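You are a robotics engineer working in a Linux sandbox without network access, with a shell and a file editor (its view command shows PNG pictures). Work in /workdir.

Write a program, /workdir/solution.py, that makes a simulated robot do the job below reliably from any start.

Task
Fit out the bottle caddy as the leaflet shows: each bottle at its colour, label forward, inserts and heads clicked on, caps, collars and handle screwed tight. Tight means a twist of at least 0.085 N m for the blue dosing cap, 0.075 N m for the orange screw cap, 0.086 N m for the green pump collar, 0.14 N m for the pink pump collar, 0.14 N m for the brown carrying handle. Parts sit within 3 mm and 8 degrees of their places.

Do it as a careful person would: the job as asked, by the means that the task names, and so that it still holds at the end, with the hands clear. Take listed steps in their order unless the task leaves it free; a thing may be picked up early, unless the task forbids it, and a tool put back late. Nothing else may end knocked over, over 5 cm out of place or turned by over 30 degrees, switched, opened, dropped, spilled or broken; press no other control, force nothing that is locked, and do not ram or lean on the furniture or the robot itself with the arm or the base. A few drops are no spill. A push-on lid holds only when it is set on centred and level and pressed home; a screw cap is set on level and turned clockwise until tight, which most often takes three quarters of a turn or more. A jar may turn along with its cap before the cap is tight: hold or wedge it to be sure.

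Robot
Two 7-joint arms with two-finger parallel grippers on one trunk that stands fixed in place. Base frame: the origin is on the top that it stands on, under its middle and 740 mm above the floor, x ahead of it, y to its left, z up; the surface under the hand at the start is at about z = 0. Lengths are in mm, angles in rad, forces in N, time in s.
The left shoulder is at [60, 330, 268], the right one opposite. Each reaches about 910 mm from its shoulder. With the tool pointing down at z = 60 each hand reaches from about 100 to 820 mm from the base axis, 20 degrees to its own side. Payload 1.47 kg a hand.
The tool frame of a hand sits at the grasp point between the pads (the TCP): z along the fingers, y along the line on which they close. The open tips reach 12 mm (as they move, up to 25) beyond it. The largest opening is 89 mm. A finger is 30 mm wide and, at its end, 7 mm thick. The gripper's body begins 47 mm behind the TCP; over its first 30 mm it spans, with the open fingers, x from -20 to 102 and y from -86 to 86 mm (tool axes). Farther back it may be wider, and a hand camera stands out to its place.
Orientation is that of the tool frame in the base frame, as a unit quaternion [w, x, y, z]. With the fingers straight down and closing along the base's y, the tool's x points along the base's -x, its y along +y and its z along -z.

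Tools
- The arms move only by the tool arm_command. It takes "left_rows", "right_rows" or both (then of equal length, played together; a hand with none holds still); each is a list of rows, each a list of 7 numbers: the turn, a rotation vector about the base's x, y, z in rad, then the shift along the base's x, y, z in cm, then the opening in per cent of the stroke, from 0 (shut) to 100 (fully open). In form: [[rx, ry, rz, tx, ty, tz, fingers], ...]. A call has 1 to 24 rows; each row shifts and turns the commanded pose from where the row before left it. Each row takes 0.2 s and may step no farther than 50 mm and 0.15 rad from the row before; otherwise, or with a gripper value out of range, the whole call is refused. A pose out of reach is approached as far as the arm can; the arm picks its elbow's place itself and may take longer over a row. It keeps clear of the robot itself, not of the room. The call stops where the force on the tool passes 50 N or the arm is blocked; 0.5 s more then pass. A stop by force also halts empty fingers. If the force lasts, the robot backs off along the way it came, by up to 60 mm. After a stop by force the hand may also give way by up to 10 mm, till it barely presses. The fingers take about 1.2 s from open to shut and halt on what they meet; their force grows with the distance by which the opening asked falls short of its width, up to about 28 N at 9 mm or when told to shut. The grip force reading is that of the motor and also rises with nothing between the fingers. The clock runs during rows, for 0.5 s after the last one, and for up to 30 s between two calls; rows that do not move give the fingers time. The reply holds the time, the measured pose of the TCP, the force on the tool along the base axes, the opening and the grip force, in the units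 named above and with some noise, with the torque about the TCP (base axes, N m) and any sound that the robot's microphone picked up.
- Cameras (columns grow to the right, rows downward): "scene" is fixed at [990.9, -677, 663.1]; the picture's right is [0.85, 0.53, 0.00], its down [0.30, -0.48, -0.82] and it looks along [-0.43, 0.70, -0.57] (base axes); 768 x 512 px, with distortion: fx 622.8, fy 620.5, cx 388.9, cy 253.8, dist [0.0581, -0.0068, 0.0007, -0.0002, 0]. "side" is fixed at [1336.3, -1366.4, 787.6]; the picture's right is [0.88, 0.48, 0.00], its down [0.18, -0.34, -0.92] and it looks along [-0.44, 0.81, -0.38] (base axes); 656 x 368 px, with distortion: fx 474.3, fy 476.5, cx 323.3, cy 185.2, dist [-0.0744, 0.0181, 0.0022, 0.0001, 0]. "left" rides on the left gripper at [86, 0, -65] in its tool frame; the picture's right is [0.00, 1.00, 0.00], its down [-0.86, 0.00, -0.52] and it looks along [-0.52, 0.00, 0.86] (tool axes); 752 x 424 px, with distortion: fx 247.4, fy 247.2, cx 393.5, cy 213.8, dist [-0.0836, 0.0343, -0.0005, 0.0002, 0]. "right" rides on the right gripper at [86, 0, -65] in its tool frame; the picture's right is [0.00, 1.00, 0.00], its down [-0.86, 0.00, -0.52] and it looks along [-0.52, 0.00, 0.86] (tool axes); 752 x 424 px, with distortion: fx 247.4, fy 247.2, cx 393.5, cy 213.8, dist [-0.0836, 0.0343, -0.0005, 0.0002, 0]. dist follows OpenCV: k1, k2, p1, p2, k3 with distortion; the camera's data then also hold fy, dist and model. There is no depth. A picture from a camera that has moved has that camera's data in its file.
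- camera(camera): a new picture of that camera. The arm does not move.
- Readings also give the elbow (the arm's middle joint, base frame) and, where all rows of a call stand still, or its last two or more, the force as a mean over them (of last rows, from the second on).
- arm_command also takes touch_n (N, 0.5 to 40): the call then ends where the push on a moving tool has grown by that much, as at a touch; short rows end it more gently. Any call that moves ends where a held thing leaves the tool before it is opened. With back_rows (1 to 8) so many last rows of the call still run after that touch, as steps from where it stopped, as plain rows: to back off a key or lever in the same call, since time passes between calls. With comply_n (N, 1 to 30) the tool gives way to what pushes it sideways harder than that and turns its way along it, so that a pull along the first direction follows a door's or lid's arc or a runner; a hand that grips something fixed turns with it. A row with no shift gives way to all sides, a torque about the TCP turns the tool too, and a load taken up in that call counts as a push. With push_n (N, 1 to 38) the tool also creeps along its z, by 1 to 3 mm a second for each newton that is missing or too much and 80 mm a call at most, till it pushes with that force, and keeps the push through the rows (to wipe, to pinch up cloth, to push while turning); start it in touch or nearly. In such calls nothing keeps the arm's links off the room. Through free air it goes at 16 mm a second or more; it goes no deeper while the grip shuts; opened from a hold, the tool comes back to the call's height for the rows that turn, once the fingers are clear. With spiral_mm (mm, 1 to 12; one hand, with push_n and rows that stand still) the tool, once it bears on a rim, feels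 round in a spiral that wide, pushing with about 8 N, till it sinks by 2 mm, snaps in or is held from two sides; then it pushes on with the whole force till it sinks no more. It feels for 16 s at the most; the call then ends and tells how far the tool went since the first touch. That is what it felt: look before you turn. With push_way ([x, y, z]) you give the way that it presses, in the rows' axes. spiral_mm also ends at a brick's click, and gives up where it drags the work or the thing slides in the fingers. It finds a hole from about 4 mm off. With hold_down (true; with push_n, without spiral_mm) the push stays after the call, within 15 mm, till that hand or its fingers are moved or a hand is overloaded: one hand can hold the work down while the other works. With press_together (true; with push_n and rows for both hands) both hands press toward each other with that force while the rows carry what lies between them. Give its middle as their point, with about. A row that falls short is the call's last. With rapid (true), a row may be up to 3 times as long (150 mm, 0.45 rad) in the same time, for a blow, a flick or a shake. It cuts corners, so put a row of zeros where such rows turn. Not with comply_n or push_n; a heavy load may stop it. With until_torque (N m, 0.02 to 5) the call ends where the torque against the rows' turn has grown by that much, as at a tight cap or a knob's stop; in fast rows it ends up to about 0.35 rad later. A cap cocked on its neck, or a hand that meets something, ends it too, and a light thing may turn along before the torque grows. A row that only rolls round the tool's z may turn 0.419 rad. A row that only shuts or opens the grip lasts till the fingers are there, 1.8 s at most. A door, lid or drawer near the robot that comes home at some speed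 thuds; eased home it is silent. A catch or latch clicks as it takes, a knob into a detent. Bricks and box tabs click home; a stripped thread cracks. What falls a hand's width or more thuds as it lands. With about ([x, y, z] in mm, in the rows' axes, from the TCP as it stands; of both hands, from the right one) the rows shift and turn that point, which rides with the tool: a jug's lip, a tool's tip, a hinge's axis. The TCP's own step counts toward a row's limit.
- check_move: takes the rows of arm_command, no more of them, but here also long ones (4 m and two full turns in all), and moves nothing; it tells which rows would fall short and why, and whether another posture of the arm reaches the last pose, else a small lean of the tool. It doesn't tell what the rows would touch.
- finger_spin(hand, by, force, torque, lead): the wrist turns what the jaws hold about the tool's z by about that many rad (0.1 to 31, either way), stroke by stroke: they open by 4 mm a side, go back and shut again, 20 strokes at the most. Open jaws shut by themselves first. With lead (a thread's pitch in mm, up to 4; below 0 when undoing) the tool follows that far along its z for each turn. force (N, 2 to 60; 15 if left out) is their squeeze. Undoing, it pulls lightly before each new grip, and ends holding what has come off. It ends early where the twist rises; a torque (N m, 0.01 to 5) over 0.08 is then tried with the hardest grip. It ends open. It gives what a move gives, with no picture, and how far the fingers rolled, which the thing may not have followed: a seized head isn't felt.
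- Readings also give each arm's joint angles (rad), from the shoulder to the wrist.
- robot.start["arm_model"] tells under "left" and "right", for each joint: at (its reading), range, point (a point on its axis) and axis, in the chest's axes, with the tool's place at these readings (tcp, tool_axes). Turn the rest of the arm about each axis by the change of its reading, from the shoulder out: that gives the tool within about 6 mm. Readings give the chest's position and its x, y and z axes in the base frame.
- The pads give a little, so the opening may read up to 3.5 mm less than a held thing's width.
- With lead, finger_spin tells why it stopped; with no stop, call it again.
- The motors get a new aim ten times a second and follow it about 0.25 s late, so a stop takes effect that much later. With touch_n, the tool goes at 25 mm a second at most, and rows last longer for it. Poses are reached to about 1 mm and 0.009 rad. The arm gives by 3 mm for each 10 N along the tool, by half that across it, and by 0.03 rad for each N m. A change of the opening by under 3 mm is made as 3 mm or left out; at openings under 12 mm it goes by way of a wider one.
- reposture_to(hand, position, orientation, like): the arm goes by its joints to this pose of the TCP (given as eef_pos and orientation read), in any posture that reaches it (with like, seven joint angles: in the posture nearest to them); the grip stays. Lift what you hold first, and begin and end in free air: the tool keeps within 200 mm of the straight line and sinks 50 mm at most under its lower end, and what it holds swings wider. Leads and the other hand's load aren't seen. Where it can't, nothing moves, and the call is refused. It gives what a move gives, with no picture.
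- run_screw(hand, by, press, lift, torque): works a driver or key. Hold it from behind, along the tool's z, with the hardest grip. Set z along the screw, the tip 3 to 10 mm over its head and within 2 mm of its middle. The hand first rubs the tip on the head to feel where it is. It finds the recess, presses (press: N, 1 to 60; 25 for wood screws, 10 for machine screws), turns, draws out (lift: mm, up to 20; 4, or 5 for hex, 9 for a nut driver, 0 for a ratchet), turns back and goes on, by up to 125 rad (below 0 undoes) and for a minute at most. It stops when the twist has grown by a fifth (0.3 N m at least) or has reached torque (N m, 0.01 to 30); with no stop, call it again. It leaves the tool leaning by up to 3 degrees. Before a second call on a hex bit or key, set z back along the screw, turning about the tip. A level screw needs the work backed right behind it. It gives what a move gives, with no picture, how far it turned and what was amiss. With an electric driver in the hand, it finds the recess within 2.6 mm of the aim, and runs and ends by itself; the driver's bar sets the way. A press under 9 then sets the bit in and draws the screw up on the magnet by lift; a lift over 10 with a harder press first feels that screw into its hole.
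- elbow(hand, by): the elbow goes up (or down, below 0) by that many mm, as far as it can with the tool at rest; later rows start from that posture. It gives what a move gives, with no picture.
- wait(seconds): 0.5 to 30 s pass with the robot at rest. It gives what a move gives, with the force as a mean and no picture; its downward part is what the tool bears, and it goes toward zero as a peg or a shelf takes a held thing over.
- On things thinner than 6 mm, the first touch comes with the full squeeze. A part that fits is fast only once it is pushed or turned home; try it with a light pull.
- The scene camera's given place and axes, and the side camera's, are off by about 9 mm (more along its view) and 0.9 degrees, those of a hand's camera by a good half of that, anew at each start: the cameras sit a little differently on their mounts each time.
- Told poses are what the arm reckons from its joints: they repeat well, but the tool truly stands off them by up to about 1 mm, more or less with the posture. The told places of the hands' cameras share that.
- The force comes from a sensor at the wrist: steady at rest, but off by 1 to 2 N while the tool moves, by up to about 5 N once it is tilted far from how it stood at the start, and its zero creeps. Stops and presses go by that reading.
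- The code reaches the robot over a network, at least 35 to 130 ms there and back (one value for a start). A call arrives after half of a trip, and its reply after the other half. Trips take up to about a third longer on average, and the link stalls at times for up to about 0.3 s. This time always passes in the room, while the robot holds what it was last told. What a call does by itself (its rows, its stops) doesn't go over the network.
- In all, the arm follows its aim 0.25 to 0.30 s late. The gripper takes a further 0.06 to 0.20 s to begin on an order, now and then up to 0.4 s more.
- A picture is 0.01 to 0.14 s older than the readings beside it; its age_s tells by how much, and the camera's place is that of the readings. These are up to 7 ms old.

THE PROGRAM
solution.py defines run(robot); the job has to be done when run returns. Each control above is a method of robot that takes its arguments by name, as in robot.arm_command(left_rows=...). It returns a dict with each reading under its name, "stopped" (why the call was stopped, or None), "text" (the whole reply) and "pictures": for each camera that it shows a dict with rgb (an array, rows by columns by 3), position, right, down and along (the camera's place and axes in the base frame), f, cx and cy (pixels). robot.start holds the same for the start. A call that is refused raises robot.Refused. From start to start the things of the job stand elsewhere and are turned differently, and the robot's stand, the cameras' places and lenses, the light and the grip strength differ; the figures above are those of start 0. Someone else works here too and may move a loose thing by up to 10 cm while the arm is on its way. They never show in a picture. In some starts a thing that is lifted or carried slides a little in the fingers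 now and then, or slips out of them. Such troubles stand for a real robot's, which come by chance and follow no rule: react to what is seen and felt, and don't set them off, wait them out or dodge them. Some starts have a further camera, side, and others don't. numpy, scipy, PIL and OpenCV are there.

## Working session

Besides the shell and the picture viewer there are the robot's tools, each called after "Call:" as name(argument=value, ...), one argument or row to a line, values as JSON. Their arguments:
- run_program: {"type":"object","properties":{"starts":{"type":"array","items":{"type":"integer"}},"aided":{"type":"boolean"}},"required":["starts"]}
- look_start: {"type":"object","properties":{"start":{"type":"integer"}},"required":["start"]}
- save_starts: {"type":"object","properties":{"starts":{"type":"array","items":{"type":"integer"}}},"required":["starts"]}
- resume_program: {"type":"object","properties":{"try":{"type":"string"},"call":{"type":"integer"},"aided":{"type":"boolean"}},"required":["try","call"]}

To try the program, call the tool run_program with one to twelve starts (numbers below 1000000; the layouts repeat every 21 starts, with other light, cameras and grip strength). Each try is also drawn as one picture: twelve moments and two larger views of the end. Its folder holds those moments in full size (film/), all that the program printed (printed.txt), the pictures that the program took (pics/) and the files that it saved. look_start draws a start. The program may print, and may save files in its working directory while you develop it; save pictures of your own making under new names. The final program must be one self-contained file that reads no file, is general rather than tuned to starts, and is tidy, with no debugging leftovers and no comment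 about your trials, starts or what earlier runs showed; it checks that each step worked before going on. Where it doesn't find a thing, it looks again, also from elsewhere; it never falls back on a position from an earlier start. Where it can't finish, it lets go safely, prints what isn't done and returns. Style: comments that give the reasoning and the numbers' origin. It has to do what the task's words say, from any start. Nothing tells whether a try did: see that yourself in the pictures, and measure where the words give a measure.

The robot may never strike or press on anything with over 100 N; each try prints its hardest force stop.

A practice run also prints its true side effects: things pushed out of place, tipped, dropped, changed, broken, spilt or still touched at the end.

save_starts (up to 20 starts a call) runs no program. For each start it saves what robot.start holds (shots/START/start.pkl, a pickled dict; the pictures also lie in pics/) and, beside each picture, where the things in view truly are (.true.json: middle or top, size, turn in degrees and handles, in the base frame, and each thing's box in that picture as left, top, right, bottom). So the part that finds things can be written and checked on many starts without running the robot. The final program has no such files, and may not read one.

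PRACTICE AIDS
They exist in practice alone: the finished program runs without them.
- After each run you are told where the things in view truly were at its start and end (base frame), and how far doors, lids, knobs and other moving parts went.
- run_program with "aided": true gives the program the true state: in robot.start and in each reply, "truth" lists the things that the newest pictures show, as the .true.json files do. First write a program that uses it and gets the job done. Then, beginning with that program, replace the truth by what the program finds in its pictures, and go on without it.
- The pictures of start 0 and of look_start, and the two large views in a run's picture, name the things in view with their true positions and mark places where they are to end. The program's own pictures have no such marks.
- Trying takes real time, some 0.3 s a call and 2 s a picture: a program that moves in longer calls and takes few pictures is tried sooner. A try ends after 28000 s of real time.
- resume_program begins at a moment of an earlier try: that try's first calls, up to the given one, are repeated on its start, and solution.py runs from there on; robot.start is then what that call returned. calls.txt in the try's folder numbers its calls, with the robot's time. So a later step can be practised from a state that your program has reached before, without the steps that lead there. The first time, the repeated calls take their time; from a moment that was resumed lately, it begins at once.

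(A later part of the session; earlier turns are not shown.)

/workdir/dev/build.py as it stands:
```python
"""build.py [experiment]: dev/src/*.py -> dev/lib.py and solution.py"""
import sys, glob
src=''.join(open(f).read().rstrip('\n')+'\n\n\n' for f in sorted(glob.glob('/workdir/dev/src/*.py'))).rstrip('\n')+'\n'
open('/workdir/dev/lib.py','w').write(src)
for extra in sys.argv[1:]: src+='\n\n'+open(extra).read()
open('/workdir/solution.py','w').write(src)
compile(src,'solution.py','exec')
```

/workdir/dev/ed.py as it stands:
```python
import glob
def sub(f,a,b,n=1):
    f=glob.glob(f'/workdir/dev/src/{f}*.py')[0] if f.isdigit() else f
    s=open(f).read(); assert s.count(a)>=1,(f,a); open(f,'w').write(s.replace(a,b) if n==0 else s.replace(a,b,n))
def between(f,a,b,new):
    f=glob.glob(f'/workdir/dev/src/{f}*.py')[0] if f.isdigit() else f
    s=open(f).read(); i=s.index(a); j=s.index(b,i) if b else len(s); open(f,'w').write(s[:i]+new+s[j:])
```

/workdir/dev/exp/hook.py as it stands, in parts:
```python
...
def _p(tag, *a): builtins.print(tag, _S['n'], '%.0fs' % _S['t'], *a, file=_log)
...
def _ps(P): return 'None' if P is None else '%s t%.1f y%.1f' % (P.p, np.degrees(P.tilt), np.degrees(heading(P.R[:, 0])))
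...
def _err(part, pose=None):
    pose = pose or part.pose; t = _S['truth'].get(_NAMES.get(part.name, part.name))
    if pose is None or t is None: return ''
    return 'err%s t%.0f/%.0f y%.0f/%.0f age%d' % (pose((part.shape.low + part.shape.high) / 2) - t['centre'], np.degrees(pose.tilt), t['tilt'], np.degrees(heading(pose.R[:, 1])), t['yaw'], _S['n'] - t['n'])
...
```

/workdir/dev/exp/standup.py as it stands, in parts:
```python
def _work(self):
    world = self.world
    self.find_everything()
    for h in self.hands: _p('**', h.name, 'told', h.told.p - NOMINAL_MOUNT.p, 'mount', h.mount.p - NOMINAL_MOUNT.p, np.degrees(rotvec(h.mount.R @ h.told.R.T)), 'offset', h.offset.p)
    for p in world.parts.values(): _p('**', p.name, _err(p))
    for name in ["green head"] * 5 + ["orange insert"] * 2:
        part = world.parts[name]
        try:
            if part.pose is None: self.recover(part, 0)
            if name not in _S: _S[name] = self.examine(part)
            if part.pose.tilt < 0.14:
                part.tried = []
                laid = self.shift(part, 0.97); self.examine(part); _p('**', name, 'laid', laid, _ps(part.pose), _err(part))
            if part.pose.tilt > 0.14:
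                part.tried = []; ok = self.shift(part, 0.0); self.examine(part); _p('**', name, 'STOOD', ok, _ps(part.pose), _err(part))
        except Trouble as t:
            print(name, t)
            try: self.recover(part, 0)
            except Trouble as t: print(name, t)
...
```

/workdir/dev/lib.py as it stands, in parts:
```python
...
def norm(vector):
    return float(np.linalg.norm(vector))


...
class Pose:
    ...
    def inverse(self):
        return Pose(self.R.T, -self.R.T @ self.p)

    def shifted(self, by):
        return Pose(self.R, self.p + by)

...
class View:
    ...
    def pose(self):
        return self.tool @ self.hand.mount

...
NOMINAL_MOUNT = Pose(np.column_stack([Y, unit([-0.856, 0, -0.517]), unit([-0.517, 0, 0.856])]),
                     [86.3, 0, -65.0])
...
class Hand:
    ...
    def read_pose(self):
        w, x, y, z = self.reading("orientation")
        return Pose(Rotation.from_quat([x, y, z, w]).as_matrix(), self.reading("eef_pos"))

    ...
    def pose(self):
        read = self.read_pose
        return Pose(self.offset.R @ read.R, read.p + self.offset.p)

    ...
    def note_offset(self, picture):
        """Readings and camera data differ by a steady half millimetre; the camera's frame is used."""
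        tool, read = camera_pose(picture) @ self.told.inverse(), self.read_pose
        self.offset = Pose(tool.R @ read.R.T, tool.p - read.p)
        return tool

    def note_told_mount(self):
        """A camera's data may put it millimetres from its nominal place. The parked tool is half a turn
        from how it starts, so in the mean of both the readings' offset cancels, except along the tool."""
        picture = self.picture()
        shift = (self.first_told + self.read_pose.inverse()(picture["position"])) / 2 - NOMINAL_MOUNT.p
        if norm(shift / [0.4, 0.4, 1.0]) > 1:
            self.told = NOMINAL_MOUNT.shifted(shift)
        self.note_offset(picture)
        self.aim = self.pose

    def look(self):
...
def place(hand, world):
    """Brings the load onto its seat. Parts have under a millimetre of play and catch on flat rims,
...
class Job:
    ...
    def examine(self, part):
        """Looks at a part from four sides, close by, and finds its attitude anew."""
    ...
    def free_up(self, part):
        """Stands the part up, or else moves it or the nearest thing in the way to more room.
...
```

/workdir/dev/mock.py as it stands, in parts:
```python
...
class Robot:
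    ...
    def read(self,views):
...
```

Call:
run_program(
  starts=[175,185,2014,500002],
  aided=true,
)

```text
start 175: the program ran to its end; ended at 548 s after 409 calls; force stops 0; side effects: none; picture: runs/049_start175/film.png
truly, at the start (base frame, mm): wooden bottle caddy middle [425.0, -70.0, 33.0], turned 90.0 degrees; blue bottle middle [363.0, -363.0, 58.0], turned -2.0 degrees; green bottle middle [500.0, -285.0, 58.0], turned 90.0 degrees; orange bottle middle [456.0, -435.0, 58.0], turned -62.0 degrees; pink bottle middle [410.0, -288.0, 58.0], turned -2.0 degrees; thin spray pump middle [400.0, 145.0, 71.0], turned 90.0 degrees; thick foam pump middle [617.0, 288.0, 21.0], turned -83.0 degrees; pale blue pour spout middle [661.0, -422.0, 14.0], turned 33.0 degrees; blue dosing cap middle [599.0, -386.0, 24.0], turned -75.0 degrees; pale orange dropper plug middle [493.0, -15.0, 17.0], turned 159.0 degrees; orange screw cap middle [539.0, -218.0, 22.0], turned -98.0 degrees; green pump collar middle [604.0, 104.0, 17.0], turned 99.0 degrees; green spray head middle [570.0, 347.0, 7.0], turned -96.0 degrees; pink pump collar middle [512.0, 104.0, 17.0], turned 54.0 degrees; pink foam head middle [527.0, 182.0, 17.0], turned 102.0 degrees; brown carrying handle middle [638.0, 12.0, 19.0], turned 82.0 degrees
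truly, at the end (base frame, mm): wooden bottle caddy middle [425.0, -70.0, 33.0], turned 90.0 degrees; blue bottle middle [363.0, -363.0, 58.0], turned -2.0 degrees; green bottle middle [500.0, -285.0, 58.0], turned 90.0 degrees; orange bottle middle [456.0, -435.0, 58.0], turned -62.0 degrees; pink bottle middle [410.0, -288.0, 58.0], turned -2.0 degrees; thin spray pump middle [400.0, 145.0, 71.0], turned 90.0 degrees; thick foam pump middle [617.0, 288.0, 21.0], turned -83.0 degrees; pale blue pour spout middle [662.0, -422.0, 14.0], turned 33.0 degrees; blue dosing cap middle [599.0, -386.0, 24.0], turned -75.0 degrees; pale orange dropper plug middle [525.0, -60.0, 17.0], turned 171.0 degrees; orange screw cap middle [539.0, -218.0, 22.0], turned -98.0 degrees; green pump collar middle [604.0, 104.0, 17.0], turned 99.0 degrees; green spray head middle [532.0, 212.0, 15.0], turned -64.0 degrees; pink pump collar middle [512.0, 104.0, 17.0], turned 54.0 degrees; pink foam head middle [527.0, 182.0, 17.0], turned 102.0 degrees; brown carrying handle middle [638.0, 12.0, 19.0], turned 83.0 degrees
green collar, pink pump, green pump, pink head, green head, blue insert, orange insert.',) cpu 101 362MB

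start 185: the program ran to its end; ended at 369 s after 240 calls; force stops 0; side effects: none; picture: runs/049_start185/film.png
truly, at the start (base frame, mm): wooden bottle caddy middle [425.0, 30.0, 33.0], turned 90.0 degrees; blue bottle middle [415.0, -415.0, 22.0], turned -26.0 degrees; green bottle middle [509.0, -160.0, 58.0], turned 4.0 degrees; orange bottle middle [479.0, -271.0, 58.0], turned 148.0 degrees; pink bottle middle [412.0, -167.0, 58.0], turned 0.0 degrees; thin spray pump middle [400.0, 245.0, 71.0], turned 90.0 degrees; thick foam pump middle [633.0, 374.0, 21.0], turned -106.0 degrees; pale blue pour spout middle [661.0, -291.0, 14.0], turned 152.0 degrees; blue dosing cap middle [554.0, -264.0, 24.0], turned -152.0 degrees; pale orange dropper plug middle [500.0, -24.0, 17.0], turned -134.0 degrees; orange screw cap middle [579.0, -23.0, 22.0], turned 137.0 degrees; green pump collar middle [623.0, 237.0, 17.0], turned 150.0 degrees; green spray head middle [595.0, 446.0, 7.0], turned 177.0 degrees; pink pump collar middle [538.0, 263.0, 17.0], turned -60.0 degrees; pink foam head middle [487.0, 352.0, 17.0], turned -62.0 degrees; brown carrying handle middle [631.0, 116.0, 18.0], turned -34.0 degrees
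truly, at the end (base frame, mm): wooden bottle caddy middle [425.0, 30.0, 33.0], turned 90.0 degrees; blue bottle middle [415.0, -415.0, 22.0], turned -26.0 degrees; green bottle middle [509.0, -160.0, 58.0], turned 4.0 degrees; orange bottle middle [479.0, -271.0, 58.0], turned 148.0 degrees; pink bottle middle [412.0, -167.0, 58.0], turned 0.0 degrees; thin spray pump middle [400.0, 245.0, 71.0], turned 90.0 degrees; thick foam pump middle [633.0, 374.0, 21.0], turned -106.0 degrees; pale blue pour spout middle [661.0, -291.0, 14.0], turned 152.0 degrees; blue dosing cap middle [554.0, -264.0, 24.0], turned -152.0 degrees; pale orange dropper plug middle [530.0, 160.0, 17.0], turned -7.0 degrees; orange screw cap middle [579.0, -23.0, 22.0], turned 137.0 degrees; green pump collar middle [623.0, 237.0, 17.0], turned 150.0 degrees; green spray head middle [595.0, 446.0, 7.0], turned 177.0 degrees; pink pump collar middle [538.0, 263.0, 17.0], turned -60.0 degrees; pink foam head middle [487.0, 352.0, 17.0], turned -62.0 degrees; brown carrying handle middle [631.0, 116.0, 18.0], turned -34.0 degrees
green collar, pink pump, green pump, pink head, green head, blue insert, orange insert.',) cpu 89 384MB

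start 2014: the program ran to its end; ended at 662 s after 463 calls; force stops 0; side effects: none; picture: runs/049_start2014/film.png
truly, at the start (base frame, mm): wooden bottle caddy middle [425.0, -70.0, 33.0], turned 90.0 degrees; blue bottle middle [275.0, -433.0, 22.0], turned -92.0 degrees; green bottle middle [464.0, -286.0, 58.0], turned -167.0 degrees; orange bottle middle [506.0, -442.0, 58.0], turned -56.0 degrees; pink bottle middle [355.0, -273.0, 58.0], turned 78.0 degrees; thin spray pump middle [400.0, 145.0, 71.0], turned 90.0 degrees; thick foam pump middle [440.0, 304.0, 20.0], turned 71.0 degrees; pale blue pour spout middle [643.0, -128.0, 19.0], turned -138.0 degrees; blue dosing cap middle [538.0, -341.0, 24.0], turned -17.0 degrees; pale orange dropper plug middle [522.0, -198.0, 17.0], turned 16.0 degrees; orange screw cap middle [588.0, -198.0, 22.0], turned 33.0 degrees; green pump collar middle [572.0, 167.0, 17.0], turned -136.0 degrees; green spray head middle [579.0, 311.0, 17.0], turned 30.0 degrees; pink pump collar middle [481.0, 164.0, 17.0], turned -37.0 degrees; pink foam head middle [508.0, 248.0, 17.0], turned -68.0 degrees; brown carrying handle middle [608.0, 46.0, 18.0], turned 78.0 degrees
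truly, at the end (base frame, mm): wooden bottle caddy middle [425.0, -70.0, 33.0], turned 90.0 degrees; blue bottle middle [275.0, -433.0, 22.0], turned -92.0 degrees; green bottle middle [464.0, -286.0, 58.0], turned -167.0 degrees; orange bottle middle [506.0, -442.0, 58.0], turned -56.0 degrees; pink bottle middle [355.0, -273.0, 58.0], turned 78.0 degrees; thin spray pump middle [400.0, 145.0, 71.0], turned 90.0 degrees; thick foam pump middle [440.0, 304.0, 21.0], turned 71.0 degrees; pale blue pour spout middle [643.0, -128.0, 19.0], turned -138.0 degrees; blue dosing cap middle [538.0, -341.0, 24.0], turned -17.0 degrees; pale orange dropper plug middle [576.0, -40.0, 17.0], turned -126.0 degrees; orange screw cap middle [588.0, -198.0, 22.0], turned 33.0 degrees; green pump collar middle [572.0, 167.0, 17.0], turned -136.0 degrees; green spray head middle [521.0, -30.0, 17.0], turned 170.0 degrees; pink pump collar middle [481.0, 164.0, 17.0], turned -37.0 degrees; pink foam head middle [508.0, 248.0, 17.0], turned -68.0 degrees; brown carrying handle middle [608.0, 46.0, 18.0], turned 78.0 degrees
green collar, pink pump, green pump, pink head, green head, blue insert, orange insert.',) cpu 105 341MB

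start 500002: the program ran to its end; ended at 428 s after 290 calls; force stops 0; side effects: none; picture: runs/049_start500002/film.png
truly, at the start (base frame, mm): wooden bottle caddy middle [425.0, 30.0, 33.0], turned 90.0 degrees; blue bottle middle [405.0, -315.0, 58.0], turned 105.0 degrees; green bottle middle [467.0, -175.0, 58.0], turned -65.0 degrees; orange bottle middle [555.0, -419.0, 22.0], turned -149.0 degrees; pink bottle middle [384.0, -186.0, 58.0], turned -41.0 degrees; thin spray pump middle [400.0, 245.0, 71.0], turned 90.0 degrees; thick foam pump middle [628.0, 387.0, 22.0], turned 116.0 degrees; pale blue pour spout middle [662.0, -58.0, 14.0], turned -44.0 degrees; blue dosing cap middle [600.0, -272.0, 24.0], turned 78.0 degrees; pale orange dropper plug middle [546.0, 66.0, 17.0], turned 83.0 degrees; orange screw cap middle [575.0, -120.0, 22.0], turned -112.0 degrees; green pump collar middle [571.0, 225.0, 17.0], turned 23.0 degrees; green spray head middle [549.0, 390.0, 17.0], turned -107.0 degrees; pink pump collar middle [464.0, 268.0, 17.0], turned 5.0 degrees; pink foam head middle [528.0, 296.0, 17.0], turned -111.0 degrees; brown carrying handle middle [616.0, 105.0, 18.0], turned -76.0 degrees
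truly, at the end (base frame, mm): wooden bottle caddy middle [425.0, 30.0, 33.0], turned 90.0 degrees; blue bottle middle [405.0, -315.0, 58.0], turned 105.0 degrees; green bottle middle [467.0, -175.0, 58.0], turned -65.0 degrees; orange bottle middle [555.0, -419.0, 22.0], turned -149.0 degrees; pink bottle middle [384.0, -186.0, 58.0], turned -41.0 degrees; thin spray pump middle [400.0, 245.0, 71.0], turned 90.0 degrees; thick foam pump middle [628.0, 387.0, 22.0], turned 116.0 degrees; pale blue pour spout middle [662.0, -58.0, 14.0], turned -44.0 degrees; blue dosing cap middle [600.0, -272.0, 24.0], turned 78.0 degrees; pale orange dropper plug middle [509.0, 381.0, 17.0], turned -156.0 degrees; orange screw cap middle [575.0, -120.0, 22.0], turned -112.0 degrees; green pump collar middle [571.0, 225.0, 17.0], turned 23.0 degrees; green spray head middle [522.0, -70.0, 17.0], turned -55.0 degrees; pink pump collar middle [464.0, 268.0, 17.0], turned 5.0 degrees; pink foam head middle [528.0, 296.0, 17.0], turned -111.0 degrees; brown carrying handle middle [616.0, 105.0, 18.0], turned -76.0 degrees
green collar, pink pump, green pump, pink head, green head, blue insert, orange insert.',) cpu 96 297MB
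```

```bash
cd /workdir; for s in 175 185 2014 500002; do echo == $s; grep -E '^(\*\*|!!)|best_plan' runs/049_start$s/log.txt | grep -E "mount|laid|STOOD|^!!|best_plan" | grep -v "None$\|Not done" | cut -c1-140; grep -E '^\*\*' runs/049_start$s/log.txt | grep -v "told\|laid\|STOOD" | grep -o 'err\[[^]]*\]' | tr '\n' ' '; echo; done
```

```text
== 175
** 67 88s right told [0.0 0.0 0.0] mount [-1.3 0.6 9.1] [-0.3 -0.4 0.0] offset [0.4 -0.6 -0.3]
** 67 88s left told [0.0 0.0 0.0] mount [-1.8 0.3 7.6] [-0.1 0.4 0.4] offset [-0.1 0.2 0.4]
<  79 133s best_plan green head left lean 27>40 width 17 open 34 cpu 60
** 127 191s green head STOOD True [488.6 275.7 7.0] t0.8 y-130.5 err[0.7 0.6 -1.4] t1/0 y-41/-37 age0
<  127 191s best_plan green head left lean 1>56 width 16 open 30 cpu 65
** 171 242s green head laid True [473.3 270.5 15.8] t89.9 y178.1 err[0.2 0.2 0.3] t90/90 y178/179 age0
<  171 242s best_plan green head left lean 49>17 width 19 open 34 cpu 69
** 218 299s green head STOOD True [491.0 268.0 7.0] t2.1 y-178.5 err[-0.2 0.9 -1.4] t2/0 y-89/-89 age0
<  218 299s best_plan green head left lean 2>56 width 16 open 30 cpu 72
** 258 344s green head laid True [475.7 265.5 15.6] t89.2 y-150.1 err[-0.2 0.3 0.0] t89/90 y28/29 age0
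<  258 344s best_plan green head left lean 27>38 width 17 open 35 cpu 76
!! 279 369s green head the green head has slipped
** 308 408s green head STOOD False [539.8 217.7 15.8] t90.8 y-65.4 err[0.5 0.9 -0.0] t91/90 y-67/-64 age0
** 322 426s green head STOOD False [539.7 217.8 15.6] t90.8 y-65.0 err[0.5 1.0 -0.2] t91/90 y-67/-64 age0
<  334 444s best_plan orange insert right lean 3>56 width 11 open 25 cpu 89
!! 351 466s orange insert the orange insert is not where it was
<  364 483s best_plan orange insert right lean 5>56 width 11 open 25 cpu 98
** 406 541s orange insert laid True [524.4 -60.2 5.5] t2.5 y-2.1 err[-0.7 0.2 -2.4] t2/0 y88/171 age0
err[0.0 0.3 -1.1] err[-0.3 0.4 -1.1] err[-0.5 0.4 -1.1] err[-0.3 0.4 -1.0] err[-0.7 0.4 -0.2] err[-0.0 0.4 -2.5] err[-0.3 0.3 -2.0] err[0.1 0.5 -1.9] err[-0.0 0.7 -1.6] err[-0.1 1.0 -0.6] err[0.0 1.0 -1.0] err[0.2 1.1 -1.2] err[0.8 0.7 0.2] err[0.9 0.6 -0.7] err[-0.5 0.3 -1.7] 
== 185
** 67 95s right told [0.6 0.1 0.4] mount [-3.6 3.8 -4.7] [-0.2 -0.0 -0.1] offset [0.5 0.5 0.2]
** 67 95s left told [0.0 0.0 0.0] mount [0.7 2.8 2.2] [0.3 0.3 -0.4] offset [-0.3 -0.4 0.3]
** 91 158s green head STOOD False [593.1 436.5 7.2] t91.5 y-2.9 err[-0.1 -1.0 -0.6] t92/91 y-179/177 age0
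** 104 176s green head STOOD False [593.0 436.6 7.2] t91.2 y-3.1 err[-0.2 -0.9 -0.5] t91/91 y-180/177 age0
** 116 193s green head STOOD False [593.0 436.5 7.3] t91.9 y-3.7 err[-0.2 -1.0 -0.6] t92/91 y-179/177 age0
** 129 211s green head STOOD False [592.9 436.6 7.3] t91.6 y-4.1 err[-0.3 -0.9 -0.7] t92/91 y180/177 age0
** 141 228s green head STOOD False [593.2 436.4 7.2] t91.4 y-3.1 err[-0.1 -1.0 -0.7] t91/91 y-179/177 age0
<  153 249s best_plan orange insert left lean 2>56 width 11 open 25 cpu 81
** 195 304s orange insert laid True [525.6 160.3 7.6] t3.0 y-1.8 err[-0.8 -0.9 -0.3] t3/0 y88/107 age0
<  195 304s best_plan orange insert left lean 3>56 width 11 open 25 cpu 85
** 239 362s orange insert laid True [529.8 159.0 7.4] t3.8 y-1.8 err[-0.5 -0.4 -0.5] t4/0 y88/-7 age0
err[0.8 -0.7 -0.2] err[0.4 -0.1 -0.4] err[0.5 0.4 -0.6] err[0.4 -0.2 -0.5] err[-0.5 -0.4 -0.1] err[0.6 0.1 -1.9] err[-0.1 -0.8 -0.3] err[0.1 -1.6 -1.1] err[-0.3 -1.5 -0.3] err[-0.5 -1.3 -0.4] err[-0.0 -0.9 -1.0] err[-0.4 -1.3 -1.3] err[0.1 -1.7 0.7] err[0.2 -0.1 0.9] err[0.3 -0.9 0.6] 
== 2014
** 67 94s right told [-0.5 0.1 1.3] mount [4.4 4.1 -10.4] [0.1 -0.3 -0.7] offset [-0.3 -0.3 -0.0]
** 67 94s left told [-1.8 -0.0 2.9] mount [5.1 5.5 -10.4] [-0.4 -0.1 0.2] offset [0.6 0.5 -0.2]
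<  79 140s best_plan green head left lean 1>56 width 16 open 30 cpu 65
** 124 198s green head laid True [525.7 -148.1 15.6] t90.4 y-148.6 err[-0.1 0.8 0.2] t90/90 y33/32 age0
<  124 198s best_plan green head right lean 49>17 width 19 open 34 cpu 69
** 167 263s green head STOOD True [570.4 -274.1 6.9] t0.7 y27.5 err[-0.3 -1.5 -1.5] t1/0 y117/119 age0
<  167 263s best_plan green head right lean 1>56 width 16 open 30 cpu 73
** 207 315s green head laid True [531.5 -66.9 15.1] t90.7 y179.0 err[-0.1 -0.5 -0.5] t91/90 y1/-1 age0
<  207 315s best_plan green head right lean 42>25 width 19 open 34 cpu 77
** 248 370s green head STOOD True [566.8 -265.8 7.0] t2.0 y-110.4 err[0.1 -1.0 -1.4] t2/0 y-20/-22 age0
<  248 370s best_plan green head right lean 2>56 width 16 open 30 cpu 81
** 294 433s green head laid True [531.9 -138.8 6.4] t1.1 y-153.8 err[-0.3 -0.5 -1.9] t1/0 y-64/-63 age0
<  294 433s best_plan green head right lean 1>56 width 16 open 30 cpu 86
** 336 486s green head laid True [521.6 -29.5 25.2] t179.2 y-98.3 err[0.2 -1.0 -0.4] t179/180 y172/170 age0
** 348 504s green head STOOD False [521.4 -29.5 25.2] t179.2 y-99.5 err[0.3 -0.9 -0.4] t179/180 y171/170 age0
** 360 521s green head STOOD False [521.5 -29.6 25.3] t179.1 y-100.1 err[0.4 -1.0 -0.3] t179/180 y170/170 age0
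<  376 544s best_plan orange insert right lean 3>56 width 11 open 25 cpu 99
** 418 600s orange insert laid True [571.1 -39.6 7.3] t0.8 y0.6 err[0.2 -1.6 -0.6] t1/0 y91/-4 age0
<  418 600s best_plan orange insert right lean 1>56 width 11 open 25 cpu 102
** 460 654s orange insert laid True [576.7 -40.8 7.2] t1.9 y1.4 err[0.4 -1.0 -0.8] t2/0 y91/-126 age0
err[-1.5 -0.4 -1.3] err[-0.1 -0.8 -0.9] err[-0.6 -1.3 -0.6] err[0.2 -0.7 -0.8] err[1.3 -0.1 -2.5] err[-0.0 -1.2 -2.3] err[0.3 -1.4 -1.8] err[0.8 0.1 -1.6] err[0.7 0.0 -1.2] err[0.9 0.1 -0.1] err[0.9 0.4 -1.2] err[1.1 -0.0 -0.9] err[0.5 -0.5 -1.0] err[-0.1 -1.3 -1.2] err[0.1 -1.2 -0.4] 
== 500002
** 67 94s right told [-3.3 0.1 5.7] mount [6.0 4.6 -9.1] [0.4 -0.1 -0.6] offset [0.7 0.2 0.1]
** 67 94s left told [0.0 0.0 0.0] mount [-3.7 -0.4 4.6] [-0.2 -0.7 -0.6] offset [-0.4 -0.0 0.5]
<  81 141s best_plan green head left lean 2>56 width 16 open 30 cpu 64
** 123 197s green head laid True [520.8 -70.3 25.8] t179.1 y34.8 err[-0.1 0.6 0.1] t179/180 y-55/-55 age0
** 135 215s green head STOOD False [520.9 -70.3 25.9] t178.6 y34.4 err[0.0 0.4 0.2] t179/180 y-56/-55 age0
** 147 233s green head STOOD False [521.0 -70.5 25.8] t178.8 y34.3 err[0.0 0.3 0.1] t179/180 y-56/-55 age0
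** 159 251s green head STOOD False [520.8 -70.3 26.0] t178.8 y33.9 err[-0.1 0.5 0.4] t179/180 y-56/-55 age0
** 171 269s green head STOOD False [520.9 -70.2 26.0] t179.2 y34.9 err[0.0 0.6 0.3] t179/180 y-55/-55 age0
** 183 288s green head STOOD False [520.8 -70.2 25.8] t179.3 y34.4 err[0.0 0.6 0.2] t179/180 y-56/-55 age0
<  197 310s best_plan orange insert left lean 2>56 width 11 open 25 cpu 90
** 241 362s orange insert laid True [509.6 380.3 7.8] t3.2 y-161.3 err[-0.8 0.5 -0.1] t3/0 y-71/85 age0
<  241 362s best_plan orange insert left lean 3>56 width 11 open 25 cpu 93
** 287 420s orange insert laid True [508.6 381.3 8.0] t2.9 y-98.5 err[-0.9 0.3 0.1] t3/0 y-8/-156 age0
err[1.9 -0.5 -0.6] err[1.2 -0.4 -0.4] err[2.8 -0.9 -0.7] err[1.2 -0.4 -0.7] err[0.7 0.9 -0.6] err[2.2 0.2 -2.2] err[1.3 0.2 -1.6] err[-0.2 0.2 -0.9] err[-0.4 0.5 -0.8] err[-1.2 -0.1 0.6] err[-0.4 -0.4 -0.8] err[-0.1 0.5 -0.6] err[-1.3 0.7 -0.7] err[0.8 0.6 0.1] err[0.1 0.5 0.0] 
```

```bash
cd /workdir; awk '$2>=258 && $2<=282' runs/049_start175/log.txt | cut -c1-200; cat dev/show.py | head -30
```

```text
.  258 344s camera left
<  258 344s search green head board 0.78 [475.7 265.5 15.6] t89.2 y-150.1 err[-0.2 0.3 0.0] t89/90 y28/29 age0
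** 258 344s green head laid True [475.7 265.5 15.6] t89.2 y-150.1 err[-0.2 0.3 0.0] t89/90 y28/29 age0
>  258 344s shift green head
<  258 344s best_plan green head left lean 27>38 width 17 open 35 cpu 76
>  258 344s pick green head
.  259 350s l arm 11  [480.1 257.0 205.1] F [0.0 0.1 -0.1] Tz-0.010 o34.9 j1 0.24 j7 -0.88 
.  260 351s l arm 1  [479.9 257.1 204.7] F [0.1 0.1 0.0] Tz0.000 o34.9 j1 0.24 j7 -0.88 
.  261 351s camera left
.  262 352s l arm 1  [479.9 257.3 225.4] F [0.2 0.0 0.6] Tz0.000 o34.9 j1 0.24 j7 -0.88 
.  263 353s l rep 0  [444.9 318.3 79.1] F [-0.2 -0.5 0.4] Tz0.010 o34.9 j1 0.49 j7 -1.02 
.  264 354s l arm 1  [445.8 318.7 60.8] F [-0.1 -0.1 0.2] Tz0.000 o34.9 j1 0.49 j7 -1.04 
.  265 355s l arm 1  [445.6 318.8 60.9] F [0.0 -0.1 0.2] Tz0.000 o34.9 j1 0.49 j7 -1.04 
.  266 355s camera left
.  267 356s l arm 4  [490.4 237.1 71.4] F [0.0 0.0 0.2] Tz-0.030 o34.9 j1 0.75 j7 -0.64 
.  268 357s l arm 1  [489.8 237.0 70.6] F [-0.4 -0.1 -0.1] Tz-0.030 o34.9 j1 0.75 j7 -0.64 
.  269 357s camera left
<  269 357s refit green head 0.77 nv2 [476.0 265.3 16.2] t88.6 y-150.5 err[-0.0 0.1 0.7] t89/90 y26/29 age0
.  270 358s l arm 1  [486.8 235.9 71.1] F [-0.2 -0.1 -0.2] Tz-0.020 o34.9 j1 0.79 j7 -0.57 
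.  271 359s l arm 1 {'touch_n': 6} [487.6 236.3 61.3] F [-0.3 -0.2 0.2] Tz-0.030 o34.9 j1 0.78 j7 -0.57 
.  272 360s l arm 2 {'touch_n': 6} [482.9 246.6 39.7] F [-0.2 -0.2 0.4] Tz-0.020 o34.9 j1 0.76 j7 -0.57 
.  273 361s l arm 1  [483.1 246.4 40.0] F [-0.2 -0.2 0.4] Tz-0.020 o34.9 j1 0.76 j7 -0.57 
.  274 361s camera left
<  274 361s refit green head 0.69 nv3 [476.0 265.3 16.2] t87.7 y-149.9 err[0.0 0.1 0.7] t88/90 y25/29 age0
.  275 363s l arm 1  [483.4 246.3 39.3] F [-0.1 -0.4 0.1] Tz-0.020 o16.0 j1 0.76 j7 -0.57 
.  276 363s l arm 1  [483.5 246.2 39.5] F [-0.1 -0.4 0.1] Tz-0.020 o16.0 j1 0.76 j7 -0.57 
.  277 363s camera left
<  277 363s follow_load left 0.35>0.49 d[0.8 0.2 1.9] r[1.5 12.3 2.2] err[0.9 -0.0 -0.1] t88/91 y25/26 age0
>  277 363s set_down left
.  278 365s l arm 2  [483.3 246.3 77.4] F [-0.3 -0.3 -0.1] Tz-0.040 o16.0 j1 0.77 j7 -0.57 
.  279 369s l arm 17  [542.8 216.8 62.4] F [-0.1 -0.2 0.4] Tz0.000 o0.0 j1 1.40 j7 1.82 stopped in row 17 (left hand): the held thing left the tool; the commanded pose is now the measured one
!! 279 369s green head the green head has slipped
>  279 369s recover green head
.  280 369s l arm 1  [542.6 216.6 62.4] F [-0.1 -0.2 0.3] Tz-0.010 o0.0 j1 1.40 j7 1.82 
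.  281 371s l arm 1  [542.6 216.6 62.3] F [-0.2 -0.2 0.3] Tz-0.010 o30.8 j1 1.40 j7 1.82 
.  282 372s l arm 3  [534.6 203.3 82.7] F [-0.2 -0.1 0.3] Tz-0.020 o30.8 j1 1.46 j7 1.83 
>  282 372s review
from rv import *
import sys
T=Try(sys.argv[1]); name=sys.argv[2]; ims=[]
ns=T.calls(int(sys.argv[3]),int(sys.argv[4]))
for n in ns:
    v=T.view(n); w=T.world(n); p=w.parts[name]
    th=v.load if v.load and v.hand.load.name==name else p
    if th.pose is None: th.pose=next((T.world(m).parts[name].pose for m in sorted(T.R,key=lambda m:abs(m-n)) if T.R[m]['poses'][name]),None)
    im=around(v,th,[],int(sys.argv[5]) if len(sys.argv)>5 else 300,1.4); cv2.putText(im,str(n),(3,14),0,.5,(255,255,0),1); ims.append(im)
sheet(ims,4)
```

```bash
cd /workdir/dev; python - <<'EOF'
from ed import *
between('30','''        """A camera's data may put it''','''        self.note_offset(picture)
        self.aim = self.pose
''','''        """A camera's data may put it millimetres from its nominal place. The parked tool is half a turn
        from how it starts, so most of the readings' offset cancels in the mean of both; 1 mm may remain."""
        picture = self.picture()
        shift = (self.first_told + self.read_pose.inverse()(picture["position"])) / 2 - NOMINAL_MOUNT.p
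        if norm(shift) > 1.2:
            self.told = NOMINAL_MOUNT.shifted(shift)
''')
s=open('exp/standup.py').read()
s=s.replace('["green head"] * 5 + ["orange insert"] * 2','["green head"] * 6')
s=s.replace('''            if part.pose.tilt > 0.14:
                part.tried = []; ok = self.shift(part, 0.0); self.examine(part); _p('**', name, 'STOOD', ok, _ps(part.pose), _err(part))
''','''            part.tried = []
            for k in range(4):
                if part.pose.tilt < 0.14: break
                self.free_up(part); _p('**', name, 'STOOD', k, _ps(part.pose), _err(part))
''')
open('exp/standup.py','w').write(s)
EOF
grep -c "STOOD', k" exp/standup.py; python build.py exp/hook.py exp/standup.py
```

```text
1
```

Call:
run_program(
  starts=[175,185,2014,500002],
  aided=true,
)

```text
start 175: the program ran to its end; ended at 790 s after 605 calls; force stops 0; side effects: none; picture: runs/050_start175/film.png
truly, at the start (base frame, mm): wooden bottle caddy middle [425.0, -70.0, 33.0], turned 90.0 degrees; blue bottle middle [363.0, -363.0, 58.0], turned -2.0 degrees; green bottle middle [500.0, -285.0, 58.0], turned 90.0 degrees; orange bottle middle [456.0, -435.0, 58.0], turned -62.0 degrees; pink bottle middle [410.0, -288.0, 58.0], turned -2.0 degrees; thin spray pump middle [400.0, 145.0, 71.0], turned 90.0 degrees; thick foam pump middle [617.0, 288.0, 21.0], turned -83.0 degrees; pale blue pour spout middle [661.0, -422.0, 14.0], turned 33.0 degrees; blue dosing cap middle [599.0, -386.0, 24.0], turned -75.0 degrees; pale orange dropper plug middle [493.0, -15.0, 17.0], turned 159.0 degrees; orange screw cap middle [539.0, -218.0, 22.0], turned -98.0 degrees; green pump collar middle [604.0, 104.0, 17.0], turned 99.0 degrees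; green spray head middle [570.0, 347.0, 7.0], turned -96.0 degrees; pink pump collar middle [512.0, 104.0, 17.0], turned 54.0 degrees; pink foam head middle [527.0, 182.0, 17.0], turned 102.0 degrees; brown carrying handle middle [638.0, 12.0, 19.0], turned 82.0 degrees
truly, at the end (base frame, mm): wooden bottle caddy middle [425.0, -70.0, 33.0], turned 90.0 degrees; blue bottle middle [363.0, -363.0, 58.0], turned -2.0 degrees; green bottle middle [500.0, -285.0, 58.0], turned 90.0 degrees; orange bottle middle [456.0, -435.0, 58.0], turned -62.0 degrees; pink bottle middle [410.0, -288.0, 58.0], turned -2.0 degrees; thin spray pump middle [400.0, 145.0, 71.0], turned 90.0 degrees; thick foam pump middle [617.0, 288.0, 21.0], turned -83.0 degrees; pale blue pour spout middle [662.0, -422.0, 14.0], turned 33.0 degrees; blue dosing cap middle [599.0, -386.0, 24.0], turned -75.0 degrees; pale orange dropper plug middle [493.0, -15.0, 17.0], turned 159.0 degrees; orange screw cap middle [539.0, -218.0, 22.0], turned -98.0 degrees; green pump collar middle [604.0, 104.0, 17.0], turned 99.0 degrees; green spray head middle [492.0, 275.0, 17.0], turned 72.0 degrees; pink pump collar middle [512.0, 104.0, 17.0], turned 54.0 degrees; pink foam head middle [527.0, 182.0, 17.0], turned 102.0 degrees; brown carrying handle middle [638.0, 12.0, 19.0], turned 83.0 degrees
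green collar, pink pump, green pump, pink head, green head, blue insert, orange insert.',) cpu 96 325MB

start 185: the program ran to its end; ended at 925 s after 648 calls; force stops 0; side effects: none; picture: runs/050_start185/film.png
truly, at the start (base frame, mm): wooden bottle caddy middle [425.0, 30.0, 33.0], turned 90.0 degrees; blue bottle middle [415.0, -415.0, 22.0], turned -26.0 degrees; green bottle middle [509.0, -160.0, 58.0], turned 4.0 degrees; orange bottle middle [479.0, -271.0, 58.0], turned 148.0 degrees; pink bottle middle [412.0, -167.0, 58.0], turned 0.0 degrees; thin spray pump middle [400.0, 245.0, 71.0], turned 90.0 degrees; thick foam pump middle [633.0, 374.0, 21.0], turned -106.0 degrees; pale blue pour spout middle [661.0, -291.0, 14.0], turned 152.0 degrees; blue dosing cap middle [554.0, -264.0, 24.0], turned -152.0 degrees; pale orange dropper plug middle [500.0, -24.0, 17.0], turned -134.0 degrees; orange screw cap middle [579.0, -23.0, 22.0], turned 137.0 degrees; green pump collar middle [623.0, 237.0, 17.0], turned 150.0 degrees; green spray head middle [595.0, 446.0, 7.0], turned 177.0 degrees; pink pump collar middle [538.0, 263.0, 17.0], turned -60.0 degrees; pink foam head middle [487.0, 352.0, 17.0], turned -62.0 degrees; brown carrying handle middle [631.0, 116.0, 18.0], turned -34.0 degrees
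truly, at the end (base frame, mm): wooden bottle caddy middle [425.0, 30.0, 33.0], turned 90.0 degrees; blue bottle middle [415.0, -415.0, 22.0], turned -26.0 degrees; green bottle middle [509.0, -160.0, 58.0], turned 4.0 degrees; orange bottle middle [479.0, -271.0, 58.0], turned 148.0 degrees; pink bottle middle [409.0, -311.0, 58.0], turned -7.0 degrees; thin spray pump middle [400.0, 245.0, 71.0], turned 90.0 degrees; thick foam pump middle [633.0, 374.0, 21.0], turned -106.0 degrees; pale blue pour spout middle [661.0, -291.0, 14.0], turned 152.0 degrees; blue dosing cap middle [554.0, -264.0, 24.0], turned -152.0 degrees; pale orange dropper plug middle [500.0, -24.0, 17.0], turned -134.0 degrees; orange screw cap middle [579.0, -23.0, 22.0], turned 137.0 degrees; green pump collar middle [623.0, 237.0, 17.0], turned 150.0 degrees; green spray head middle [472.0, 233.0, 17.0], turned -123.0 degrees; pink pump collar middle [538.0, 263.0, 17.0], turned -60.0 degrees; pink foam head middle [487.0, 352.0, 17.0], turned -62.0 degrees; brown carrying handle middle [631.0, 116.0, 18.0], turned -34.0 degrees
green collar, pink pump, green pump, pink head, green head, blue insert, orange insert.',) cpu 107 380MB

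start 2014: the program ran to its end; ended at 1016 s after 712 calls; force stops 0; side effects: none; picture: runs/050_start2014/film.png
truly, at the start (base frame, mm): wooden bottle caddy middle [425.0, -70.0, 33.0], turned 90.0 degrees; blue bottle middle [275.0, -433.0, 22.0], turned -92.0 degrees; green bottle middle [464.0, -286.0, 58.0], turned -167.0 degrees; orange bottle middle [506.0, -442.0, 58.0], turned -56.0 degrees; pink bottle middle [355.0, -273.0, 58.0], turned 78.0 degrees; thin spray pump middle [400.0, 145.0, 71.0], turned 90.0 degrees; thick foam pump middle [440.0, 304.0, 20.0], turned 71.0 degrees; pale blue pour spout middle [643.0, -128.0, 19.0], turned -138.0 degrees; blue dosing cap middle [538.0, -341.0, 24.0], turned -17.0 degrees; pale orange dropper plug middle [522.0, -198.0, 17.0], turned 16.0 degrees; orange screw cap middle [588.0, -198.0, 22.0], turned 33.0 degrees; green pump collar middle [572.0, 167.0, 17.0], turned -136.0 degrees; green spray head middle [579.0, 311.0, 17.0], turned 30.0 degrees; pink pump collar middle [481.0, 164.0, 17.0], turned -37.0 degrees; pink foam head middle [508.0, 248.0, 17.0], turned -68.0 degrees; brown carrying handle middle [608.0, 46.0, 18.0], turned 78.0 degrees
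truly, at the end (base frame, mm): wooden bottle caddy middle [425.0, -70.0, 33.0], turned 90.0 degrees; blue bottle middle [275.0, -433.0, 22.0], turned -92.0 degrees; green bottle middle [464.0, -286.0, 58.0], turned -167.0 degrees; orange bottle middle [506.0, -442.0, 58.0], turned -56.0 degrees; pink bottle middle [355.0, -273.0, 58.0], turned 78.0 degrees; thin spray pump middle [400.0, 145.0, 71.0], turned 90.0 degrees; thick foam pump middle [440.0, 304.0, 21.0], turned 71.0 degrees; pale blue pour spout middle [643.0, -128.0, 19.0], turned -138.0 degrees; blue dosing cap middle [538.0, -341.0, 24.0], turned -17.0 degrees; pale orange dropper plug middle [522.0, -198.0, 17.0], turned 16.0 degrees; orange screw cap middle [591.0, -199.0, 22.0], turned 33.0 degrees; green pump collar middle [572.0, 167.0, 17.0], turned -136.0 degrees; green spray head middle [568.0, 229.0, 17.0], turned -41.0 degrees; pink pump collar middle [481.0, 164.0, 17.0], turned -37.0 degrees; pink foam head middle [508.0, 248.0, 17.0], turned -68.0 degrees; brown carrying handle middle [608.0, 46.0, 18.0], turned 78.0 degrees
green collar, pink pump, green pump, pink head, green head, blue insert, orange insert.',) cpu 114 343MB

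start 500002: the program ran to its end; ended at 826 s after 607 calls; force stops 0; side effects: none; picture: runs/050_start500002/film.png
truly, at the start (base frame, mm): wooden bottle caddy middle [425.0, 30.0, 33.0], turned 90.0 degrees; blue bottle middle [405.0, -315.0, 58.0], turned 105.0 degrees; green bottle middle [467.0, -175.0, 58.0], turned -65.0 degrees; orange bottle middle [555.0, -419.0, 22.0], turned -149.0 degrees; pink bottle middle [384.0, -186.0, 58.0], turned -41.0 degrees; thin spray pump middle [400.0, 245.0, 71.0], turned 90.0 degrees; thick foam pump middle [628.0, 387.0, 22.0], turned 116.0 degrees; pale blue pour spout middle [662.0, -58.0, 14.0], turned -44.0 degrees; blue dosing cap middle [600.0, -272.0, 24.0], turned 78.0 degrees; pale orange dropper plug middle [546.0, 66.0, 17.0], turned 83.0 degrees; orange screw cap middle [575.0, -120.0, 22.0], turned -112.0 degrees; green pump collar middle [571.0, 225.0, 17.0], turned 23.0 degrees; green spray head middle [549.0, 390.0, 17.0], turned -107.0 degrees; pink pump collar middle [464.0, 268.0, 17.0], turned 5.0 degrees; pink foam head middle [528.0, 296.0, 17.0], turned -111.0 degrees; brown carrying handle middle [616.0, 105.0, 18.0], turned -76.0 degrees
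truly, at the end (base frame, mm): wooden bottle caddy middle [425.0, 30.0, 33.0], turned 90.0 degrees; blue bottle middle [405.0, -315.0, 58.0], turned 105.0 degrees; green bottle middle [467.0, -175.0, 58.0], turned -65.0 degrees; orange bottle middle [555.0, -419.0, 22.0], turned -149.0 degrees; pink bottle middle [384.0, -186.0, 58.0], turned -41.0 degrees; thin spray pump middle [400.0, 245.0, 71.0], turned 90.0 degrees; thick foam pump middle [628.0, 387.0, 22.0], turned 116.0 degrees; pale blue pour spout middle [662.0, -58.0, 14.0], turned -44.0 degrees; blue dosing cap middle [600.0, -272.0, 24.0], turned 78.0 degrees; pale orange dropper plug middle [546.0, 66.0, 17.0], turned 83.0 degrees; orange screw cap middle [575.0, -120.0, 22.0], turned -112.0 degrees; green pump collar middle [571.0, 225.0, 17.0], turned 23.0 degrees; green spray head middle [510.0, 368.0, 17.0], turned -86.0 degrees; pink pump collar middle [464.0, 268.0, 17.0], turned 5.0 degrees; pink foam head middle [528.0, 296.0, 17.0], turned -111.0 degrees; brown carrying handle middle [616.0, 105.0, 18.0], turned -76.0 degrees
green collar, pink pump, green pump, pink head, green head, blue insert, orange insert.',) cpu 99 295MB
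```

```bash
cd /workdir; for s in 175 185 2014 500002; do echo == $s; grep -E '^(\*\*|!!)|best_plan' runs/050_start$s/log.txt | grep -E "laid|STOOD|^!!|best_plan" | grep -v "None$\|Not done\|>56 " | sed 's/ err.*//; s/ cpu.*//; s/green head //; s/best_plan//' | cut -c1-140; done
```

```text
== 175
<  79 134s  left lean 27>40 width 17 open 34
** 127 192s STOOD 0 [488.1 275.4 7.1] t1.2 y-128.5
** 173 249s laid True [486.7 257.0 15.6] t90.2 y-28.3
<  173 249s  left lean 0>0 width 16 open 36
** 216 303s STOOD 0 [494.6 263.8 15.6] t90.7 y-152.0
<  216 303s  left lean 55>12 width 16 open 36
** 261 359s STOOD 1 [494.9 272.8 6.9] t1.4 y-106.2
** 301 406s laid True [528.1 29.4 16.0] t92.9 y25.6
<  301 406s  left lean 49>26 width 16 open 30
** 343 458s STOOD 0 [490.5 269.1 7.0] t1.5 y-87.0
** 387 514s laid True [500.8 268.6 15.5] t90.1 y-118.0
<  387 514s  left lean 15>57 width 17 open 35
** 429 565s STOOD 0 [485.7 273.0 7.2] t1.4 y-98.3
** 474 624s laid True [506.2 277.5 15.5] t90.0 y25.4
<  474 624s  left lean 55>11 width 16 open 36
** 518 679s STOOD 0 [493.8 271.8 7.2] t2.3 y115.6
** 562 733s laid True [475.8 269.5 15.5] t89.5 y177.4
<  562 733s  left lean 15>57 width 17 open 35
** 604 783s STOOD 0 [490.8 275.6 7.2] t0.6 y-14.2
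== 185
<  79 140s  left lean 0>0 width 19 open 33
** 121 196s STOOD 0 [525.5 175.3 15.6] t88.1 y-147.0
<  121 196s  left lean 15>55 width 17 open 35
** 165 256s STOOD 1 [509.0 93.3 6.9] t0.9 y-152.2
** 207 319s laid True [393.3 -214.5 15.0] t92.4 y162.1
<  207 319s  pink bottle right lean 0>0 width 44 open 58
** 247 376s STOOD 0 [393.3 -214.5 15.0] t92.4 y162.1
<  247 376s  right lean 27>41 width 16 open 30
** 290 432s STOOD 1 [547.9 -88.6 6.1] t0.7 y19.6
** 334 497s laid True [547.4 179.3 15.4] t88.2 y27.1
<  334 497s  left lean 27>37 width 16 open 36
** 378 558s STOOD 0 [547.4 325.0 7.2] t1.7 y105.5
** 421 618s laid True [464.0 234.2 15.6] t91.6 y123.6
<  421 618s  left lean 35>33 width 16 open 30
** 465 673s STOOD 0 [548.7 325.1 7.1] t1.8 y-125.9
** 508 730s laid True [477.0 205.9 15.8] t92.4 y-73.3
<  508 730s  left lean 15>53 width 19 open 33
** 552 791s STOOD 0 [513.0 97.1 6.9] t0.5 y-144.6
** 598 851s laid True [544.0 160.0 15.3] t89.7 y-25.6
<  598 851s  left lean 55>11 width 17 open 35
** 645 917s STOOD 0 [472.3 231.7 7.0] t2.0 y147.9
== 2014
** 119 196s laid True [549.8 -130.9 15.5] t89.7 y-0.1
<  119 196s  left lean 55>11 width 16 open 36
** 159 252s STOOD 0 [568.9 234.0 7.1] t0.9 y-126.6
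** 200 309s laid True [553.6 -168.5 15.7] t89.8 y-41.4
<  200 309s  right lean 27>39 width 19 open 34
** 243 367s STOOD 0 [530.2 -132.3 6.9] t2.4 y155.6
** 285 426s laid True [509.4 37.5 15.0] t88.3 y76.6
<  285 426s  right lean 15>49 width 19 open 33
** 328 481s STOOD 0 [550.4 -71.2 7.1] t1.7 y28.7
** 368 535s laid True [517.3 -31.2 25.2] t179.3 y-47.5
<  368 535s  right lean 49>18 width 16 open 30
** 410 596s STOOD 0 [546.8 -142.0 15.1] t90.6 y1.9
<  410 596s  left lean 55>12 width 16 open 36
** 453 659s STOOD 1 [568.8 234.6 7.2] t0.5 y-126.0
** 494 716s laid True [560.0 -141.8 15.2] t87.5 y-175.2
<  494 716s  right lean 42>27 width 16 open 30
** 541 777s STOOD 0 [529.4 -132.7 24.9] t178.7 y28.1
<  541 777s  left lean 49>18 width 16 open 34
** 585 840s STOOD 1 [564.5 242.3 16.1] t93.1 y-165.0
<  585 840s  left lean 55>26 width 19 open 34
** 629 901s STOOD 2 [570.3 229.0 7.1] t1.4 y-53.9
** 669 955s laid True [532.3 -130.6 16.1] t93.9 y133.4
<  669 955s  left lean 55>27 width 16 open 30
** 709 1008s STOOD 0 [569.7 230.0 7.4] t0.2 y-127.5
== 500002
** 123 191s laid True [496.7 354.2 15.7] t89.8 y24.1
<  123 191s  left lean 35>31 width 16 open 30
** 170 254s STOOD 0 [506.9 374.8 25.5] t179.4 y3.7
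<  170 254s  left lean 49>17 width 16 open 34
** 216 316s STOOD 1 [512.2 383.2 15.9] t91.0 y178.5
<  216 316s  left lean 49>24 width 17 open 34
** 264 376s STOOD 2 [509.8 372.2 7.3] t0.6 y-146.1
** 307 430s laid True [512.7 372.4 15.7] t90.3 y-155.1
<  307 430s  left lean 15>57 width 16 open 36
** 355 490s STOOD 0 [511.2 368.4 7.3] t2.0 y41.8
!! 364 504s the green head is not where it was
** 416 574s laid True [507.2 -98.6 7.5] t1.9 y145.9
** 461 637s laid True [487.9 365.1 15.7] t90.2 y-162.7
<  461 637s  left lean 55>17 width 19 open 34
** 511 705s STOOD 0 [510.2 369.3 7.3] t1.4 y55.5
** 555 759s laid True [522.8 371.9 15.7] t90.2 y-2.1
<  555 759s  left lean 55>17 width 19 open 34
** 600 819s STOOD 0 [510.4 368.2 7.3] t1.8 y-176.6
```

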